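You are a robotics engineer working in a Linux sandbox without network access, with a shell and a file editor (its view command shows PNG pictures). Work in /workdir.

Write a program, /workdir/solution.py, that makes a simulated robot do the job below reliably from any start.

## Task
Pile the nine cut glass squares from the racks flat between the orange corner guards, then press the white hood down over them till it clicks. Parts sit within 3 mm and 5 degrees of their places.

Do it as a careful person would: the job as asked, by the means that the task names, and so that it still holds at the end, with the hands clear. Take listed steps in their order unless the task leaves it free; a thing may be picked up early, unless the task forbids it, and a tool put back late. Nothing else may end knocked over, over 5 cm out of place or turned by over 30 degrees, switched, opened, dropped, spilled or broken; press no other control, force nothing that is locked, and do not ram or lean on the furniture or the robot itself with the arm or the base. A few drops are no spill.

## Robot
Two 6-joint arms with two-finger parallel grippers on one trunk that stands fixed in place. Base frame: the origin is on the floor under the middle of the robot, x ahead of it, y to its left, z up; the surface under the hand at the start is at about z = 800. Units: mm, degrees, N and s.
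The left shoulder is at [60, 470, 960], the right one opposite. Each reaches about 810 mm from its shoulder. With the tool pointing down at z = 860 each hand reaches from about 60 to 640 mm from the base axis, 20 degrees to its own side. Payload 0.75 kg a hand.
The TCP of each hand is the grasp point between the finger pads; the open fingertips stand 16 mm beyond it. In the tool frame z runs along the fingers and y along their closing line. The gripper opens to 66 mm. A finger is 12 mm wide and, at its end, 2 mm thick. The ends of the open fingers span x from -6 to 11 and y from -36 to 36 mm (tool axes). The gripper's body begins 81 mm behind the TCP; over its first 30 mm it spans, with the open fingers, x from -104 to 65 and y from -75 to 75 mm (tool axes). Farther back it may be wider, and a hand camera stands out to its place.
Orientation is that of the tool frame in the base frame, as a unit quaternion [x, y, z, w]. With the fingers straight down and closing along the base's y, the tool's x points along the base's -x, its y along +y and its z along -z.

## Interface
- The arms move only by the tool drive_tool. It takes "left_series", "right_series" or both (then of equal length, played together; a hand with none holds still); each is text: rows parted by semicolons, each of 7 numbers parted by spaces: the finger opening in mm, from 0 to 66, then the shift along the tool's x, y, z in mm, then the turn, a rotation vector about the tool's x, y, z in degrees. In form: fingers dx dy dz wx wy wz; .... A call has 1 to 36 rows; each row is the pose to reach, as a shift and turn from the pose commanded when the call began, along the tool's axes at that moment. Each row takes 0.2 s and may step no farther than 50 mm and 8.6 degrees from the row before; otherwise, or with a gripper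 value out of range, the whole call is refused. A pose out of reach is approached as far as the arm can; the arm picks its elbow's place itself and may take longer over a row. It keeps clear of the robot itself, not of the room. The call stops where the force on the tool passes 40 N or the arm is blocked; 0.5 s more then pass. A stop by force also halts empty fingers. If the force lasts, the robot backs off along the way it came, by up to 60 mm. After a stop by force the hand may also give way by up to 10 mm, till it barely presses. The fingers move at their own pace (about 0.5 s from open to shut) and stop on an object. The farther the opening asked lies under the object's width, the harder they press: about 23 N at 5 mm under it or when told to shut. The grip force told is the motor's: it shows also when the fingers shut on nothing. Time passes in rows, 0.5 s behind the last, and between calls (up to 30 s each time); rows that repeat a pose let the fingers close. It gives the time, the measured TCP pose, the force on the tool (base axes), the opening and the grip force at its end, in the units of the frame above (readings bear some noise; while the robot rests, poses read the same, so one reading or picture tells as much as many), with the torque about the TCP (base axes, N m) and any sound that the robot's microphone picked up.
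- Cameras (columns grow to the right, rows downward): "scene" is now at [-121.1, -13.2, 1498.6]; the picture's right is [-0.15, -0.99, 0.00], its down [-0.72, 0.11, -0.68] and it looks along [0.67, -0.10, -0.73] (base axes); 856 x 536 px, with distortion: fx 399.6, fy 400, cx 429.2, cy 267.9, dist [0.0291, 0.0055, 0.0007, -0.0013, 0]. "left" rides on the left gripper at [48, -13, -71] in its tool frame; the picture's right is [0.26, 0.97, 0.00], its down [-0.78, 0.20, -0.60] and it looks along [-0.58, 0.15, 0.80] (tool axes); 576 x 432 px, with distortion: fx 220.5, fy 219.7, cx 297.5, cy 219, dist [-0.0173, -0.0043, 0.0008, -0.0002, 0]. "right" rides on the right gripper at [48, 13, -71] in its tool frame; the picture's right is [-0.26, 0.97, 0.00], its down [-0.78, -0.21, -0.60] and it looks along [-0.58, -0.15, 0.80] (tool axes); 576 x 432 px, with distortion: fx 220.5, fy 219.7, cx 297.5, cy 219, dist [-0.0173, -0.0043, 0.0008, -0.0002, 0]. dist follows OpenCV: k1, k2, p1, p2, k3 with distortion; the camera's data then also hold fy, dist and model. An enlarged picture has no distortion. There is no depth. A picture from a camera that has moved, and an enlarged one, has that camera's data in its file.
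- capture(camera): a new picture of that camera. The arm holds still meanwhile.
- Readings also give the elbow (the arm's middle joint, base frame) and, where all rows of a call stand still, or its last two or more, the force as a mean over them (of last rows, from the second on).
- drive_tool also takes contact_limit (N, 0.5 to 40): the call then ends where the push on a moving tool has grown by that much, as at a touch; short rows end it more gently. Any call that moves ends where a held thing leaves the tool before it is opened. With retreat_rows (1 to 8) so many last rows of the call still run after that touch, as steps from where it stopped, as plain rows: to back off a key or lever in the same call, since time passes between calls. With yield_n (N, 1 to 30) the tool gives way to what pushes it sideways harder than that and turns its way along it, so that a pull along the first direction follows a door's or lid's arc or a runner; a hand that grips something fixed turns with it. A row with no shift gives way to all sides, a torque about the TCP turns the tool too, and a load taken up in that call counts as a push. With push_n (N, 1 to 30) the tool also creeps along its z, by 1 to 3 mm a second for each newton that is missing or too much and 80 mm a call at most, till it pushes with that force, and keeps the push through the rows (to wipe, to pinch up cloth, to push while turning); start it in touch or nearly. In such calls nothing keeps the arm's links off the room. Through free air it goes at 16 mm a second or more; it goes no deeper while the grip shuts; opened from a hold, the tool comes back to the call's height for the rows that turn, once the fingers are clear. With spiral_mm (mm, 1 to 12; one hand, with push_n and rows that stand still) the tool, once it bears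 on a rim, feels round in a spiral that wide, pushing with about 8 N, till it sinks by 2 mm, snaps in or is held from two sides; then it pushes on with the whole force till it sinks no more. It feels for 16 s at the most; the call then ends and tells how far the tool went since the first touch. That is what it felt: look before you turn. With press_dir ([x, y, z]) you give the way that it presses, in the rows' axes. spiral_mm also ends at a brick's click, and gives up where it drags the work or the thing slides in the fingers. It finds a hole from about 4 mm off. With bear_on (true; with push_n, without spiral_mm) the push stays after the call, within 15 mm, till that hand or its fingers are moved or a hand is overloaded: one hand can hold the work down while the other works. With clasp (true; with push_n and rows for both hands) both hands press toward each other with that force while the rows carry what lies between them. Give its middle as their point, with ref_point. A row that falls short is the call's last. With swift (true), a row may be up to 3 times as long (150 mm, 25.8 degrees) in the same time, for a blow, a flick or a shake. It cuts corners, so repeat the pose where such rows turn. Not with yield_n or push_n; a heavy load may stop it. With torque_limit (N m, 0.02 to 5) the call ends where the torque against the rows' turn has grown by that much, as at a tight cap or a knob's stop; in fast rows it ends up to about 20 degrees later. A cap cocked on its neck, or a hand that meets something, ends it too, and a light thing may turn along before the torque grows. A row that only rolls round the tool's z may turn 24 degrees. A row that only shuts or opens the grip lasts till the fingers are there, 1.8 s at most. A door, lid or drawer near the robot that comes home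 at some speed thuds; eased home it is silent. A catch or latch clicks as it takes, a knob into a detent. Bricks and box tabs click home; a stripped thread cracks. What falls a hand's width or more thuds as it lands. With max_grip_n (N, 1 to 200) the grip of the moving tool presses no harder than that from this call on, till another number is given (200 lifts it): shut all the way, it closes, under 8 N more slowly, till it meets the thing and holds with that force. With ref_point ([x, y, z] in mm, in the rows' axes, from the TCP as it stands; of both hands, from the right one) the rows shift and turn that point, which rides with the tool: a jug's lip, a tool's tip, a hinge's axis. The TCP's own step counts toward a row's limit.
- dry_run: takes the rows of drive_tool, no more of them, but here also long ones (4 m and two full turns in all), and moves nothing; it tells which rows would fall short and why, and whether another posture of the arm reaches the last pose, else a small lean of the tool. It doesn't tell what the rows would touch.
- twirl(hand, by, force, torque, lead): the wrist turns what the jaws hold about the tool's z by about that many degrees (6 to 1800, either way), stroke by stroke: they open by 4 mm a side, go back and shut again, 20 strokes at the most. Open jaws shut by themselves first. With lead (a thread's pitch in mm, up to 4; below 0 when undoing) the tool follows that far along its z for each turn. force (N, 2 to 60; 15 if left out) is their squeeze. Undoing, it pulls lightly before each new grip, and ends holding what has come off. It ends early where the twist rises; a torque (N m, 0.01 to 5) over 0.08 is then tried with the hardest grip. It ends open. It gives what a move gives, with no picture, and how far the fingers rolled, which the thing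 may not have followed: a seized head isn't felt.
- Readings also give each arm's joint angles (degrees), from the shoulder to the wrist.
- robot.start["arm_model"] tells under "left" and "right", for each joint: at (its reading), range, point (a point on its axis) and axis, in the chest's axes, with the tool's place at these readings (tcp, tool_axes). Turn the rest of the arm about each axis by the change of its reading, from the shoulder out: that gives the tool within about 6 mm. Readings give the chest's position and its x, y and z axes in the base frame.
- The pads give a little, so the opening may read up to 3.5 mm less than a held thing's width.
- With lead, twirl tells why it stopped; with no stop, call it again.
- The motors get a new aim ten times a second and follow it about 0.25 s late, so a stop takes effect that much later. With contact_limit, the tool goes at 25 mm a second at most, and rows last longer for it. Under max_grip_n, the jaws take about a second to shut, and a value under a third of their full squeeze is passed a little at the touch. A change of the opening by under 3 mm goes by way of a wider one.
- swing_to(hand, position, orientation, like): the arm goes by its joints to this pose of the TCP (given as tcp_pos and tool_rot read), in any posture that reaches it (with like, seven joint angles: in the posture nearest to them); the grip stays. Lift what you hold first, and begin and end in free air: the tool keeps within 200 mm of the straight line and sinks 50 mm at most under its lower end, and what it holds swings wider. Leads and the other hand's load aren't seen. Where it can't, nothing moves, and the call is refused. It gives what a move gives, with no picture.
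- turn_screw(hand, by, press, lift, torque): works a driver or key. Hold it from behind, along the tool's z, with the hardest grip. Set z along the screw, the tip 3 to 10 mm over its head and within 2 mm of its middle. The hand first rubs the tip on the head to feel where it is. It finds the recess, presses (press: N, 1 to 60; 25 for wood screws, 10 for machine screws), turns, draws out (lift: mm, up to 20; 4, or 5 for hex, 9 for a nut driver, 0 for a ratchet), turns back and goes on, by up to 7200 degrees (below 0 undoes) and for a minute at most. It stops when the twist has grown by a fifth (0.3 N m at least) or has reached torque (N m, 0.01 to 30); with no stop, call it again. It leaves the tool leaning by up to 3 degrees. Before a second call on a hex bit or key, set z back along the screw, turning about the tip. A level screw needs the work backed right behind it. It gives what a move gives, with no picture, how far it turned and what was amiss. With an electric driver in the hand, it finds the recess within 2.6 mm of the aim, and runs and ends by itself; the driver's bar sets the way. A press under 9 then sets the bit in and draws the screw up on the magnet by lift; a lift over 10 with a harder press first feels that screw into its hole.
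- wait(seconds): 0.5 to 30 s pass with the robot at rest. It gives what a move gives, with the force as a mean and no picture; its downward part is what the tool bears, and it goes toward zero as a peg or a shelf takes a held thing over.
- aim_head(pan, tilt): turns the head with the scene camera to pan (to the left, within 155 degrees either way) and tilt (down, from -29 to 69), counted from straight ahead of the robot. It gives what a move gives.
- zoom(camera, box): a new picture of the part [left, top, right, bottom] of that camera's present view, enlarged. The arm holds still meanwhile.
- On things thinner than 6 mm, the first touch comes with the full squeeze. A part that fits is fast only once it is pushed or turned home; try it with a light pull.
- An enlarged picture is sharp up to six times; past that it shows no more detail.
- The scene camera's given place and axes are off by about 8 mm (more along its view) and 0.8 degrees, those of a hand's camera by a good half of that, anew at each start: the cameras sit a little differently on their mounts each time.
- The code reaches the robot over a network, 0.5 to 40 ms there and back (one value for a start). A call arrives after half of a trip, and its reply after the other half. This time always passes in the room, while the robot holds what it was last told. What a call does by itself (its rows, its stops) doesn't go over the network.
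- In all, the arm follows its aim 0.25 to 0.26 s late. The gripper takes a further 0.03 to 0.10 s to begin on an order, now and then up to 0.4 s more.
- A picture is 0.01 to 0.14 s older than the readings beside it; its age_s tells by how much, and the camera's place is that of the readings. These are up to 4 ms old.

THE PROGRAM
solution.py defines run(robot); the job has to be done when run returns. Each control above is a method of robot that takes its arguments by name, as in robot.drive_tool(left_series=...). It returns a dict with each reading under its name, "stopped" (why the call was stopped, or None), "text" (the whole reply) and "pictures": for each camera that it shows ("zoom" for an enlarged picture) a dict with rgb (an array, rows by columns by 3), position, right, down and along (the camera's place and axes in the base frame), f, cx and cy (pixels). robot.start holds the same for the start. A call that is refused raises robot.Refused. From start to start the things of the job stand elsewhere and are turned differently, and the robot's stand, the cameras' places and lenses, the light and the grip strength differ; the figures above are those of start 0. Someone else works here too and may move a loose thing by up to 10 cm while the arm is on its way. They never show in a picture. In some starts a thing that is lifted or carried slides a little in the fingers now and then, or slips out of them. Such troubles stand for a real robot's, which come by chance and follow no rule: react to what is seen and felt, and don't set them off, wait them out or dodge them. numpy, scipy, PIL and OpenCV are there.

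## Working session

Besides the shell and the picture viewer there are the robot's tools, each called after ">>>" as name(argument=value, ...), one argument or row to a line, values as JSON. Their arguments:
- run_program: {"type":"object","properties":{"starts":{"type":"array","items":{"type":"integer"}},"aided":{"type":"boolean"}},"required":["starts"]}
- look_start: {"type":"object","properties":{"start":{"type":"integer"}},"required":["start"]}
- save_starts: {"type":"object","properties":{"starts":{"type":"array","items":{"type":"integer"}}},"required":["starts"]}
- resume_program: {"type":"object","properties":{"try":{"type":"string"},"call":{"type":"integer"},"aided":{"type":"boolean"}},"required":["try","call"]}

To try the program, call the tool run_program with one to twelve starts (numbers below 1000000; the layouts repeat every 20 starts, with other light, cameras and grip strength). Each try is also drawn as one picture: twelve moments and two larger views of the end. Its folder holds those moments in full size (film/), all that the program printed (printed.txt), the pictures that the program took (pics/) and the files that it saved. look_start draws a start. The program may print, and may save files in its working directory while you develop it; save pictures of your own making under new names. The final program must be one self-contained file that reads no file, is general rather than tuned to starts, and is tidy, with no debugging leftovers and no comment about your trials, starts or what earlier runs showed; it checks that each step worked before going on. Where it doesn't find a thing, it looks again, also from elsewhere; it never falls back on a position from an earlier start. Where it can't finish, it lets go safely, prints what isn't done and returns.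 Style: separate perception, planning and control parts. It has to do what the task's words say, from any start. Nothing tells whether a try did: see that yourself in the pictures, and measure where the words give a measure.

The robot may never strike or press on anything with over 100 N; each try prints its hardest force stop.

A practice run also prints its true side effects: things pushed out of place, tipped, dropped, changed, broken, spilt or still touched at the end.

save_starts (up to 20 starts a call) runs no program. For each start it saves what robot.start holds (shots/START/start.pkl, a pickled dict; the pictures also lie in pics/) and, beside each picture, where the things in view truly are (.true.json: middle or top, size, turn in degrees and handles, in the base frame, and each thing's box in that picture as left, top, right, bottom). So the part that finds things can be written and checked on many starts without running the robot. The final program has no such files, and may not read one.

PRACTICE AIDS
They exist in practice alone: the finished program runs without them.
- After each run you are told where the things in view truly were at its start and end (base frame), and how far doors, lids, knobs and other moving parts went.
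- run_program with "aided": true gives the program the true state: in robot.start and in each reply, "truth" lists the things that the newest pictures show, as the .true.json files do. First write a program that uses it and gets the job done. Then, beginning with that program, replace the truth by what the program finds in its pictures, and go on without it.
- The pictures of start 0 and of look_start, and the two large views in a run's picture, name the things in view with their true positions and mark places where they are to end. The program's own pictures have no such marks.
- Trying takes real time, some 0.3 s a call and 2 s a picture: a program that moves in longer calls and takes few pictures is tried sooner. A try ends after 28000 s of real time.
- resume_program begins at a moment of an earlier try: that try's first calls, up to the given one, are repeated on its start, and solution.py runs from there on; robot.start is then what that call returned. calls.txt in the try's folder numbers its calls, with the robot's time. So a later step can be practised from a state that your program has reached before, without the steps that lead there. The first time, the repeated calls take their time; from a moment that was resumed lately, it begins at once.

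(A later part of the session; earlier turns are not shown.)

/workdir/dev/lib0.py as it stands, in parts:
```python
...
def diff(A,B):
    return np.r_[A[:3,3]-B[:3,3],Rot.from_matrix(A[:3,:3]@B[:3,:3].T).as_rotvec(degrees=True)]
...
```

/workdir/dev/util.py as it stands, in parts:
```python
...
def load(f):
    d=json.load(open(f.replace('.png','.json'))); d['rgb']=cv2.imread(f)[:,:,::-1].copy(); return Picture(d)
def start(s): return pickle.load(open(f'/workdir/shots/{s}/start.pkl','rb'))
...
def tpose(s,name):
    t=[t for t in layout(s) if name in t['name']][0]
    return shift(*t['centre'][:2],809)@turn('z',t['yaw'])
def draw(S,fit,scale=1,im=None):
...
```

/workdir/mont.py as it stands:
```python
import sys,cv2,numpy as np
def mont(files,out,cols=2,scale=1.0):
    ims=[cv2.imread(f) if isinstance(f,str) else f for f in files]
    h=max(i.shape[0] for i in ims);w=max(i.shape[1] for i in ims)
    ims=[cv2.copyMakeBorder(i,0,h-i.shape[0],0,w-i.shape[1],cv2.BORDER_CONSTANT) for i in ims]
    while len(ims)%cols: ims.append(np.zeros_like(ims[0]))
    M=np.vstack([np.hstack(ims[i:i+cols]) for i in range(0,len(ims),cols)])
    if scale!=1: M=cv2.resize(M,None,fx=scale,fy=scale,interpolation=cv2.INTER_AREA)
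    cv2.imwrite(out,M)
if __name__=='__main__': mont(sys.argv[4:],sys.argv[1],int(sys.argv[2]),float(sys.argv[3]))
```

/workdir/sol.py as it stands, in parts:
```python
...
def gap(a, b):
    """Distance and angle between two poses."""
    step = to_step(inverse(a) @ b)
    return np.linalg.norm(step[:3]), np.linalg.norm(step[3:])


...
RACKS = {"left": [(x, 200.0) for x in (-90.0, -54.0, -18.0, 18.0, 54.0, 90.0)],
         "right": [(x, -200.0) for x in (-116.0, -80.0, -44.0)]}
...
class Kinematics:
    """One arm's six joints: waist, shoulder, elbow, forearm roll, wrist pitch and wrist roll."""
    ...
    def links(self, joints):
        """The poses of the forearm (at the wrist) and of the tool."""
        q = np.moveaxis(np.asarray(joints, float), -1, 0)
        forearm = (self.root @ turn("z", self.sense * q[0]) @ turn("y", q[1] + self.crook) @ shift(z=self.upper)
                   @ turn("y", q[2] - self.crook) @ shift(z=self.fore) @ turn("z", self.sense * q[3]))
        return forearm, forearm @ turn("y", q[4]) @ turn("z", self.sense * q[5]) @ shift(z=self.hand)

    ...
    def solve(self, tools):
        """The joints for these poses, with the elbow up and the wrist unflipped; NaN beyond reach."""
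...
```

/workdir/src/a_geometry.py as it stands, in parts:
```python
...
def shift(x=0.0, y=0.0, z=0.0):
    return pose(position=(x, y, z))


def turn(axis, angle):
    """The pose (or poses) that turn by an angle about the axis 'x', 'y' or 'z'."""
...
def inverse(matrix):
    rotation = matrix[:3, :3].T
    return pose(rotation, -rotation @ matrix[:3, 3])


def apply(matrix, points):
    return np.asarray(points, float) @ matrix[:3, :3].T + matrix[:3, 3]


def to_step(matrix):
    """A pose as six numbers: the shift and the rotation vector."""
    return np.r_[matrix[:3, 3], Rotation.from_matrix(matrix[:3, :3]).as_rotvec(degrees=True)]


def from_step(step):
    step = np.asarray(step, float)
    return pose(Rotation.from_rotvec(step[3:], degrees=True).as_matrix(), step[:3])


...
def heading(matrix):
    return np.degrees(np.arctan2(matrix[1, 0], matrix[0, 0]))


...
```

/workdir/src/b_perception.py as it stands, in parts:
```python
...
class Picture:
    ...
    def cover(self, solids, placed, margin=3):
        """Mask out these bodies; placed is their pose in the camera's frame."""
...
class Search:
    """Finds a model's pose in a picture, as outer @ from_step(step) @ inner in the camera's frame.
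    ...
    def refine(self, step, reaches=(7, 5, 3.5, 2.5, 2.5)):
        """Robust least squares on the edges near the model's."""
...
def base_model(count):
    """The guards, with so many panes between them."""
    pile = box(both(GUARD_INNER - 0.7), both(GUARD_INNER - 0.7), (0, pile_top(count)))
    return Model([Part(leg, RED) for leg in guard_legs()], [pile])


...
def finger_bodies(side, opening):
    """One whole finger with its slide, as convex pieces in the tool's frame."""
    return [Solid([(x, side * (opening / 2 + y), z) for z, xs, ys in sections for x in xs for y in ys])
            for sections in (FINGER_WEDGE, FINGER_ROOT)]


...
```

>>> run_program(
  starts=[11,6],
  aided=true,
)

```text
start 11: the program ran to its end; ended at 328 s after 105 calls; force stops 0; side effects: none; picture: runs/015_start11/film.png
truly, at the start (base frame, mm): square packing base middle [357.0, 78.0, 858.0], turned -108.0 degrees; cut glass square middle [289.0, 262.0, 871.0], turned -90.0 degrees; cut glass square middle [325.0, 262.0, 871.0], turned -90.0 degrees; cut glass square middle [361.0, 262.0, 871.0], turned -90.0 degrees; cut glass square middle [397.0, 262.0, 871.0], turned -90.0 degrees; cut glass square middle [433.0, 262.0, 871.0], turned -90.0 degrees; cut glass square middle [469.0, 262.0, 871.0], turned -90.0 degrees; cut glass square middle [263.0, -138.0, 871.0], turned -90.0 degrees; cut glass square middle [299.0, -138.0, 871.0], turned -90.0 degrees; cut glass square middle [335.0, -138.0, 871.0], turned -90.0 degrees; white packing hood middle [456.0, -117.0, 855.0], turned 14.0 degrees; packing board middle [379.0, 62.0, 818.0], turned -90.0 degrees; top square of the stack middle [625.0, 315.0, 973.0], turned -89.0 degrees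; stacked glass square middle [627.0, 315.0, 968.0], turned -90.0 degrees; stacked glass square middle [624.0, 317.0, 963.0], turned -90.0 degrees; stacked glass square middle [624.0, 316.0, 958.0], turned -90.0 degrees
truly, at the end (base frame, mm): square packing base middle [357.0, 78.0, 858.0], turned -108.0 degrees; cut glass square middle [289.0, 262.0, 871.0], turned -90.0 degrees; cut glass square middle [325.0, 262.0, 871.0], turned -90.0 degrees; cut glass square middle [361.0, 262.0, 871.0], turned -90.0 degrees; cut glass square middle [397.0, 262.0, 871.0], turned -90.0 degrees; cut glass square middle [433.0, 262.0, 871.0], turned -90.0 degrees; cut glass square middle [469.0, 262.0, 871.0], turned -90.0 degrees; cut glass square middle [263.0, -138.0, 871.0], turned -90.0 degrees; cut glass square middle [299.0, -138.0, 871.0], turned -90.0 degrees; cut glass square middle [335.0, -138.0, 871.0], turned -90.0 degrees; white packing hood middle [456.0, -117.0, 855.0], turned 14.0 degrees; single glass square middle [258.0, -517.0, 802.0], turned -83.0 degrees; first square of the single glass strip middle [252.0, -347.0, 802.0], turned -91.0 degrees; second square of the single glass strip middle [361.0, -349.0, 802.0], turned -91.0 degrees; top square of the stack middle [625.0, 315.0, 973.0], turned -89.0 degrees; third square of the single glass strip middle [470.0, -351.0, 802.0], turned -91.0 degrees

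start 6: the program ran to its end; ended at 368 s after 109 calls; force stops 0; side effects: none; picture: runs/015_start6/film.png
truly, at the start (base frame, mm): square packing base middle [409.0, -43.0, 858.0], turned 16.0 degrees; cut glass square middle [282.0, 183.0, 871.0], turned -90.0 degrees; cut glass square middle [318.0, 183.0, 871.0], turned -90.0 degrees; cut glass square middle [354.0, 184.0, 871.0], turned -90.0 degrees; cut glass square middle [390.0, 184.0, 871.0], turned -90.0 degrees; cut glass square middle [426.0, 184.0, 871.0], turned -90.0 degrees; cut glass square middle [462.0, 185.0, 871.0], turned -90.0 degrees; cut glass square middle [260.0, -217.0, 871.0], turned -90.0 degrees; cut glass square middle [296.0, -217.0, 871.0], turned -90.0 degrees; cut glass square middle [332.0, -217.0, 871.0], turned -90.0 degrees; white packing hood middle [451.0, -211.0, 855.0], turned -90.0 degrees; packing board middle [374.0, -16.0, 818.0], turned -90.0 degrees; top square of the stack middle [625.0, 265.0, 973.0], turned -89.0 degrees; stacked glass square middle [624.0, 267.0, 963.0], turned -90.0 degrees; stacked glass square middle [627.0, 265.0, 968.0], turned -90.0 degrees; stacked glass square middle [624.0, 264.0, 953.0], turned -89.0 degrees
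truly, at the end (base frame, mm): square packing base middle [409.0, -43.0, 858.0], turned 16.0 degrees; cut glass square middle [282.0, 183.0, 871.0], turned -90.0 degrees; cut glass square middle [318.0, 183.0, 871.0], turned -90.0 degrees; cut glass square middle [354.0, 184.0, 871.0], turned -90.0 degrees; cut glass square middle [390.0, 184.0, 871.0], turned -90.0 degrees; cut glass square middle [426.0, 184.0, 871.0], turned -90.0 degrees; cut glass square middle [462.0, 185.0, 871.0], turned -90.0 degrees; cut glass square middle [260.0, -217.0, 871.0], turned -90.0 degrees; cut glass square middle [296.0, -217.0, 871.0], turned -90.0 degrees; cut glass square middle [332.0, -217.0, 871.0], turned -90.0 degrees; white packing hood middle [451.0, -211.0, 855.0], turned -90.0 degrees; single glass square middle [258.0, -567.0, 802.0], turned -83.0 degrees; first square of the single glass strip middle [252.0, -397.0, 802.0], turned -91.0 degrees; second square of the single glass strip middle [361.0, -399.0, 802.0], turned -91.0 degrees; third square of the single glass strip middle [470.0, -401.0, 802.0], turned -91.0 degrees
```

```bash
cd /workdir/dev; cat > t7.py <<'P'
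from util import *
for s in (11,6):
    out,truth,room=pickle.load(open(glob.glob(f'/workdir/runs/015_start{s}/out.pkl')[0],'rb'))
    B=tpose(s,'base'); B=min([B@turn('z',a) for a in (0,90,180,270)],key=lambda b:gap(b,room.base)[1])
    print(s,'survey err',room.base[:3,3]-B[:3,3],heading(room.base)-heading(B))
    for h,d,tool,cb,M,sup,doubt,q in out:
        K=Kinematics(start(s),h); true=B@inverse(cb)@inverse(M); q=K.solve(tool)
        if s==11 or h=='left': print(h[0],'%2d %.2f'%(d,sup),*['%4.0f'%x for x in q],'|',*['%5.1f'%x for x in K.solve(true)-q],'|',*['%5.1f'%x for x in true[:3,3]-tool[:3,3]])
P
python3 t7.py
```

```text
11 survey err [ -2.57 -10.57   0.  ] -0.2870599266199072
l  0 0.65   44    9   88   10   73  138 |  -2.8   0.1  -0.1   4.6   1.7  -3.2 |   2.1   6.4   1.9
l  0 0.81   77    4  112  -41   53 -110 |  -2.4  -0.8  -0.1   3.7   0.3  -3.6 |   7.1  10.1  -0.3
l  0 0.75   74   24   77  -27   80  -72 |  -2.2  -0.9  -0.2   3.4   1.4  -3.8 |   5.3  10.5   3.6
l  1 0.81   50   -8  123    3   23   40 |  -1.5  -0.3  -0.2   3.6   2.1  -2.7 |   1.6   7.0  -1.3
l -1 0.81   50   -8  122    2   22   41 |  -1.6  -0.3   0.0   4.0   1.9  -3.2 |   1.5   7.4  -1.5
l  0 0.65   58   32   50   -0   98  -76 |  -1.5   1.0  -2.1   2.2   2.7  -1.8 |   3.7   5.5   2.2
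l  0 0.69   58   13   84    1   70  -79 |  -2.2  -1.2   1.7   3.4  -0.3  -3.0 |   2.4   9.2   0.7
l  0 0.91   46  -10  129   52   24 -120 |  -2.5  -0.2   0.4   6.1   2.4  -5.7 |   3.9   5.2   2.6
l  1 0.80   26   26   78   47   82  -39 |  -1.2   0.8  -1.4   1.7   2.4  -1.0 |   3.5   4.2   6.2
l -1 0.81   26   27   77   47   82  -39 |  -1.2   0.8  -1.5   1.6   2.4  -0.8 |   3.4   3.9   6.2
l  0 0.67   46   33   53   12   91    7 |  -1.3  -0.6   0.3   1.9   1.6  -1.4 |  -0.6   7.9   5.8
l  0 0.74   50   30   57    1   89   52 |  -1.1  -1.8   2.0   1.9   0.3  -1.6 |  -3.5   8.6   4.9
l  0 0.76   50   28   59    0   93   98 |  -1.4   0.4  -1.4   2.7   2.8  -1.8 |  -1.0   5.4   4.6
l  1 0.64   42   30   58   22   89  -35 |   0.9  -1.5   0.3  -1.7   0.9   1.8 |  -6.2   2.7  10.0
l -1 0.65   42   30   58   21   89  -35 |   0.5  -1.8   1.0  -1.1   0.4   1.1 |  -5.5   4.2   9.4
l  0 0.63   47    5   99    7   60  141 |  -2.2   0.4  -0.7   3.9   2.1  -2.9 |   1.4   4.2   1.1
l  0 0.88   63   27   64  -10   83  -30 |  -1.1  -1.1   1.5   1.5   0.2  -1.1 |   0.8   8.7   0.7
l  0 0.80   74    1  110  -42   58  159 |  -1.9  -0.3  -0.3   3.4   1.0  -2.8 |   4.1   9.6  -2.2
l  1 0.86   68   38   49  -24   95   17 |  -1.1  -0.3  -0.1   1.9   1.8  -1.5 |   0.6   8.2   1.3
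l -1 0.82   68   39   49  -24   95   17 |  -1.0  -0.1  -0.4   1.8   2.0  -1.5 |   0.6   7.8   1.1
r  0 0.76   42   33   64   41   68  -30 |  -0.6  -1.8   2.9   1.2  -1.7   0.4 |   0.9  -5.7   3.2
r  0 0.74   56   32   55    4   75   71 |   0.2  -3.1   5.5   0.1  -4.1   2.0 |  -4.8  -4.5   0.8
r  0 0.86   61   15   95   -9   36  115 |  -0.3  -0.8   1.3   0.5  -0.9   2.0 |  -0.6  -3.9  -0.5
r  1 0.84   62   41   37   -6   85   53 |  -0.1  -2.3   4.2   0.6  -2.5   2.1 |  -2.6  -3.1   0.4
r -1 0.80   62   41   37   -6   85   53 |  -0.1  -0.5   0.7   0.5  -0.0   1.7 |  -1.4  -1.4   1.4
r  0 0.84   82   38   54  -39   75   -1 |   0.2  -1.1   2.8  -0.5  -1.2   2.8 |  -1.5  -4.2  -3.9
r  0 0.87   86   24   89  -54   55  -38 |  -0.1  -0.6   1.7  -0.5  -0.6   2.6 |   0.3  -5.8  -4.0
r  0 0.79   49   24   75   23   65  142 |  -0.6  -0.4   0.4   0.9  -0.1   1.2 |   1.5  -2.2   2.5
r  1 0.90   56   20   80    6   48   61 |  -0.1  -1.5   2.7   0.3  -2.1   2.0 |  -2.1  -4.7  -0.1
r -1 0.92   56   21   80    5   48   60 |  -0.1  -1.4   2.5   0.3  -2.0   2.0 |  -2.3  -4.4   0.2
r  0 0.82   48   14   93   28   40   55 |  -0.4  -0.5  -0.2  -0.3   1.0   2.5 |   0.9  -3.3   4.3
r  0 0.92   78   12  106  -54   30  -37 |  -0.8  -1.1   0.9   2.4  -0.4  -0.4 |   1.8  -6.9   0.5
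r  0 0.87   37   39   57   47   87 -163 |  -0.6  -0.2   0.7   1.1  -0.5   1.0 |   3.3  -1.9   1.5
r  1 0.81   55   21   77    7   59  121 |  -0.3  -1.4   2.8   0.9  -2.5   0.9 |  -1.6  -3.3  -1.5
r -1 0.75   55   21   77    7   59  120 |  -0.4  -0.7   1.5   1.1  -1.1   1.2 |  -0.5  -2.4  -1.1
r  0 0.75   68   19   85  -11   50 -130 |  -0.1  -0.8   1.2  -0.2  -0.8   2.2 |  -0.3  -3.2   0.5
r  0 0.89   59   11  100   -3   31  118 |  -0.5  -0.7   1.3   1.1  -0.9   1.2 |   0.0  -4.2  -0.3
r  0 0.71   50   24   73   29   60  -67 |  -0.8  -1.1   1.8   1.5  -0.9   0.4 |   1.9  -5.2   1.8
r  1 0.88   47   30   66   36   64  -60 |  -0.7  -1.1   1.9   1.1  -1.0   0.6 |   1.8  -4.8   2.3
r -1 0.82   47   31   66   36   64  -60 |  -0.7  -1.2   1.9   1.2  -1.0   0.6 |   2.2  -5.1   2.4
6 survey err [-8.88 -4.42  0.  ] 0.04914555034698154
l  0 0.64   50   36   46    9   88  146 |  -0.5   0.3  -0.5   1.2  -0.2  -1.1 |   2.0  -1.6   1.2
l  0 0.79   75   26   79  -36   60 -119 |  -0.3  -0.9   1.2   1.0  -1.0  -1.1 |  -1.1   2.6  -0.3
l  0 0.93   56   13   96   -5   28   52 |  -0.3  -1.0   1.7   1.2  -1.7  -0.9 |  -2.0   3.1   1.3
l  1 0.87   53   10  104   36   23 -100 |  -0.4  -0.9   2.6   4.5  -2.9  -4.1 |   1.9   6.0  -2.1
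l -1 0.77   53   10  105   36   22 -100 |  -0.9  -1.0   2.0   3.8  -1.4  -4.0 |   3.0   7.6  -0.2
l  0 0.74   53   29   64    5   71  148 |  -0.6  -0.5   1.0   1.4  -1.5  -1.2 |   1.7  -0.6   0.9
l  0 0.85   73   24   78  -38   64  151 |  -0.3  -0.9   0.9   1.5  -1.1  -1.2 |  -2.2   0.9   0.0
l  0 0.76   52   30   57   14   76 -115 |  -0.3  -0.8   1.3   0.6  -1.2  -0.9 |   0.9   1.3   1.7
l  1 0.80   53   20   78    1   52   69 |   0.2  -0.9   1.3   0.2  -1.4  -0.2 |  -2.6  -0.1   2.4
l -1 0.83   53   21   78    1   52   69 |   0.1  -0.9   1.2   0.4  -1.3  -0.4 |  -2.5  -0.1   2.6
l  0 0.82   58   12  100   -9   31  157 |  -0.8  -0.7   1.0   2.2  -1.4  -2.2 |   1.4   2.6   2.0
l  0 0.91   67   34   58  -22   66    4 |   0.1  -1.6   3.1   0.4  -2.2  -0.2 |  -4.2   2.3  -1.1
l  0 0.90   77   41   49  -41   89  166 |  -0.2  -0.7   0.7   1.3  -1.0  -1.0 |  -1.2  -0.9  -0.3
l  1 0.85   42   39   52   34   82 -138 |  -0.7  -1.0   1.9   1.3  -1.6  -1.6 |   3.2   2.3   2.1
l -1 0.82   42   38   53   34   81 -138 |  -0.6  -1.0   1.9   1.1  -1.7  -1.5 |   2.9   2.1   1.9
l  0 0.81   58   38   41    3   87 -113 |  -0.8  -1.6   3.0   1.5  -2.4  -1.2 |   1.7   2.1   0.5
l  0 0.94   69   30   64  -24   63   -9 |   0.0  -1.5   2.9   0.3  -2.1  -0.0 |  -3.8   3.0  -1.6
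l  0 0.81   58   25   70    4   62 -108 |  -0.2  -1.0   1.9   0.4  -1.8  -0.8 |  -0.0   2.2  -0.1
l  1 0.85   71   33   63  -35   73  122 |  -0.1  -0.8   1.3   1.1  -1.3  -0.8 |  -2.5  -0.3  -1.1
l -1 0.85   71   33   62  -35   73  123 |  -0.2  -0.7   0.9   1.2  -1.1  -1.0 |  -2.2  -0.5  -0.7
```

```bash
cd /workdir/dev; cat > t7.py <<'P'
from util import *
import lib0
def data(s,h):
    out,truth,room=pickle.load(open(glob.glob(f'/workdir/runs/015_start{s}/out.pkl')[0],'rb'))
    B=tpose(s,'base'); B=min([B@turn('z',a) for a in (0,90,180,270)],key=lambda b:gap(b,room.base)[1]); K=Kinematics(start(s),h)
    return K,B,[(K.solve(tool),tool,B@inverse(cb)@inverse(M),sup) for hh,d,tool,cb,M,sup,doubt,q in out if hh==h and d>=0]
def torques(K,q):
    e=np.eye(6)*.01; hgt=lambda q:(lambda f,t:1.5*apply(f,(0,0,-300))[2]+1.0*f[2,3]+0.9*apply(t,(-10,0,-110))[2])(*K.links(q))
    return np.array([-(hgt(q+x)-hgt(q))/.01*57.3e-2 for x in e])
if __name__=='__main__':
  for s in (11,6):
    for h in RACKS:
        K,B,D=data(s,h); c=apply(B,(0,0,70)); W=np.array([1,1,1,2,2,2])
        def res(A,T): X=A@inverse(T); return np.r_[apply(X,c)-c,to_step(X)[3:]]*W
        y=np.concatenate([res(true,tool) for q,tool,true,_ in D]); e=np.eye(6)*.01
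        F={'joint':lambda q,T:[res(K.tool(q+x),T) for x in e],'tool':lambda q,T:[res(T@from_step(x),T) for x in e],
           'world':lambda q,T:[res(shift(*c)@from_step(x)@shift(*-c)@T,T) for x in e],'wxy':lambda q,T:[res(shift(*c)@from_step(x)@shift(*-c)@T,T) for x in e[[0,1,5]]],
           'grav':lambda q,T:[res(K.tool(q+x*torques(K,q)),T) for x in e[1:5]],'sign':lambda q,T:[res(K.tool(q+x*np.tanh(torques(K,q)/.1)),T) for x in e[3:5]]}
        X={n:np.vstack([np.array(f(q,T)).T*100 for q,T,_,_ in D]) for n,f in F.items()}
        print(s,h,'raw',y.reshape(-1,6).std(0)/W)
        for ns in (['joint'],['tool'],['world'],['joint','tool'],['world','tool'],['joint','grav'],['joint','tool','world'],['joint','tool','world','grav','sign']):
            A=np.hstack([X[n] for n in ns]); p=np.linalg.solve(A.T@A+.05*np.eye(A.shape[1]),A.T@y); r=(y-A@p).reshape(-1,6)/W
            print('   ',ns,np.sqrt((r**2).mean(0)).round(1),p.round(1) if len(ns)<3 and s==11 else '')
        if s==11 and h=='left':
            for q,tool,true,sup in D: print(q.round(),lib0.diff(true,tool)[3:].round(1),to_step(inverse(tool)@true).round(1))
P
python3 t7.py
```

```text
11 left raw [3.11 3.96 4.59 1.11 1.08 0.66]
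    ['joint'] [1.5 1.4 1.4 0.9 1.1 0.5] [-1.2 -0.4  0.1  2.1  1.4 -1.6]
    ['tool'] [3.8 7.4 4.7 1.2 2.4 0.8] [ 2.1 -0.  -2.8 -0.2 -0.1 -0.5]
    ['world'] [3.1 4.  4.6 1.1 1.1 0.7] [-2.8  6.6  2.1 -0.4  2.2  0.1]
    ['joint', 'tool'] [0.7 0.6 1.3 0.8 0.9 0.5] [-1.3 -0.3 -0.1  2.3  1.5 -0.7  1.4 -0.5 -0.1 -0.7  0.1  0.8]
    ['world', 'tool'] [2.5 3.4 4.8 1.  0.8 0.7] [-4.   7.7  7.1 -0.7  2.6  1.5  0.5 -1.8  5.7 -0.6  0.   1.7]
    ['joint', 'grav'] [1.5 1.2 1.2 0.9 1.  0.5] [-1.3 -0.  -2.4  2.2  1.5 -1.6 -0.   0.4  0.8  0.2]
    ['joint', 'tool', 'world'] [0.5 0.6 1.2 0.8 0.8 0.4] 
    ['joint', 'tool', 'world', 'grav', 'sign'] [0.6 0.6 1.2 0.8 0.8 0.4] 
[ 44.   9.  88.  10.  73. 138.] [-2.3  3.5 -0.1] [-5.5 -2.6 -3.4 -3.6  2.  -0.8]
[  77.    4.  112.  -41.   53. -110.] [0.6 2.6 1.3] [  0.4 -12.    3.    0.1  -2.8  -1. ]
[ 74.  24.  77. -27.  80. -72.] [0.8 3.6 0. ] [10.5 -6.5  0.2  2.3 -2.8  0.7]
[ 50.  -8. 123.   3.  23.  40.] [0.2 2.2 0.8] [-0.8  6.9 -2.1 -0.6  1.5 -1.7]
[ 58.  32.  50.  -0.  98. -76.] [ 0.1  2.7 -0.6] [ 6.6 -1.2 -2.2  2.1 -1.8  0.7]
[ 58.  13.  84.   1.  70. -79.] [-1.5  2.2 -0.3] [ 7.9 -4.7 -2.3  0.4 -2.6 -0.4]
[  46.  -10.  129.   52.   24. -120.] [-2.   1.4  0.1] [ 4.6  2.8 -4.4 -0.4 -1.8 -1.6]
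[ 26.  26.  78.  47.  82. -39.] [-1.8  1.2 -0.8] [-1.4 -0.1 -8.1  2.2 -0.4  0.4]
[46. 33. 53. 12. 91.  7.] [-0.7  1.9 -0.6] [ 5.3  4.4 -7.   1.8  1.2  0.3]
[50. 30. 57.  1. 89. 52.] [-0.8  1.7 -0.6] [ 3.   8.5 -5.3  0.8  1.8  0.5]
[50. 28. 59.  0. 93. 98.] [-0.5  3.2 -0.6] [-3.4  4.4 -4.5 -2.   2.5  0.6]
[ 42.  30.  58.  22.  89. -35.] [ 1.3 -1.   0.6] [ 1.6 -8.1 -8.8 -1.4  0.9 -0.5]
[ 47.   5.  99.   7.  60. 141.] [-1.1  3.2 -0.1] [-3.5 -2.  -2.1 -3.1  0.8 -1. ]
[ 63.  27.  64. -10.  83. -30.] [0.  1.6 0.1] [ 8.8  0.3 -0.5  1.6 -0.1 -0.1]
[ 74.   1. 110. -42.  58. 159.] [1.  2.6 1.4] [-9.9  2.1  3.2 -2.9 -0.6 -0.8]
[ 68.  38.  49. -24.  95.  17.] [0.8 2.5 0.3] [5.7 6.  0.6 1.4 2.2 0.5]
11 right raw [1.7  2.29 2.76 0.41 0.56 0.27]
    ['joint'] [1.1 1.  1.  0.4 0.6 0.2] [-0.5 -0.8  1.2  1.  -0.6  1.2]
    ['tool'] [1.5 2.5 2.7 0.8 0.4 0.3] [ 0.9 -0.3 -2.6 -0.2 -0.1  2.1]
    ['world'] [1.7 2.3 2.8 0.4 0.6 0.3] [ 0.6 -2.8  1.3  1.   0.9 -1.7]
    ['joint', 'tool'] [0.5 0.3 0.9 0.4 0.6 0.2] [-0.5 -0.7  1.1  1.  -0.7  0.5  1.5 -0.  -1.1 -0.  -0.1  0.6]
    ['world', 'tool'] [1.3 1.8 2.5 0.4 0.5 0.2] [ 1.1 -1.6 -1.1  0.9  0.6 -1.3  1.2  1.  -3.1 -0.1 -0.1  0.6]
    ['joint', 'grav'] [0.7 0.9 0.8 0.4 0.7 0.2] [-0.5 -1.1  1.2  1.  -0.6  1.1  0.  -0.   0.5  0.4]
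    ['joint', 'tool', 'world'] [0.4 0.3 0.8 0.4 0.4 0.2] 
    ['joint', 'tool', 'world', 'grav', 'sign'] [0.3 0.3 0.8 0.4 0.4 0.2] 
6 left raw [2.99 2.23 2.19 0.44 0.56 0.6 ]
    ['joint'] [1.6 1.4 1.  0.3 0.3 0.2] 
    ['tool'] [2.3 1.8 2.2 1.  0.5 0.6] 
    ['world'] [3.  2.2 2.2 0.4 0.6 0.6] 
    ['joint', 'tool'] [0.7 0.6 0.7 0.4 0.3 0.1] 
    ['world', 'tool'] [1.7 1.5 2.1 0.3 0.3 0.5] 
    ['joint', 'grav'] [1.  1.1 1.1 0.4 0.3 0.2] 
    ['joint', 'tool', 'world'] [0.5 0.4 0.7 0.3 0.2 0.2] 
    ['joint', 'tool', 'world', 'grav', 'sign'] [0.4 0.5 0.6 0.3 0.2 0.2] 
6 right raw [2.41 2.06 2.85 0.97 1.4  0.67]
    ['joint'] [0.8 0.6 1.1 0.6 0.6 0.3] 
    ['tool'] [2.1 2.9 2.9 1.1 0.8 0.6] 
    ['world'] [2.4 2.1 2.8 1.  1.4 0.7] 
    ['joint', 'tool'] [0.4 0.4 1.  0.5 0.5 0.2] 
    ['world', 'tool'] [1.8 1.7 2.7 0.5 0.6 0.6] 
    ['joint', 'grav'] [0.6 0.7 1.1 0.6 0.6 0.3] 
    ['joint', 'tool', 'world'] [0.3 0.4 1.  0.4 0.5 0.2] 
    ['joint', 'tool', 'world', 'grav', 'sign'] [0.3 0.4 0.9 0.4 0.5 0.2] 
```

```bash
cd /workdir/dev; cat > t8.py <<'P'
from util import *
def items15(s,step=1):
    d=f'/workdir/runs/015_start{s}/'; out,truth,room=pickle.load(open(d+'out.pkl','rb')); fs=sorted(glob.glob(d+'pics/*zoom.png'))[3:]
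    it=[]
    for f,(h,dd,tool,cb,M,sup,doubt,q) in list(zip(fs,out))[::step]:
        p=load(f); p.pose=tool@M
        for side in(-1,1): p.cover(finger_bodies(side,66),inverse(M))
        c=shift(z=70); S=Search(p,base_model(0),cb@c,inverse(c),[3,3,3,1.5,1.5,1.5]); it.append([S,S.refine(np.zeros(6)),lambda:base_model(0)])
    return it
if __name__=='__main__':
    it=items15(11); mont([draw(*it[k][:2],1.6) for k in (0,5,13,7)],'/workdir/pics/m.png',2,1)
P
python3 t8.py
```

```text
(no output)
```

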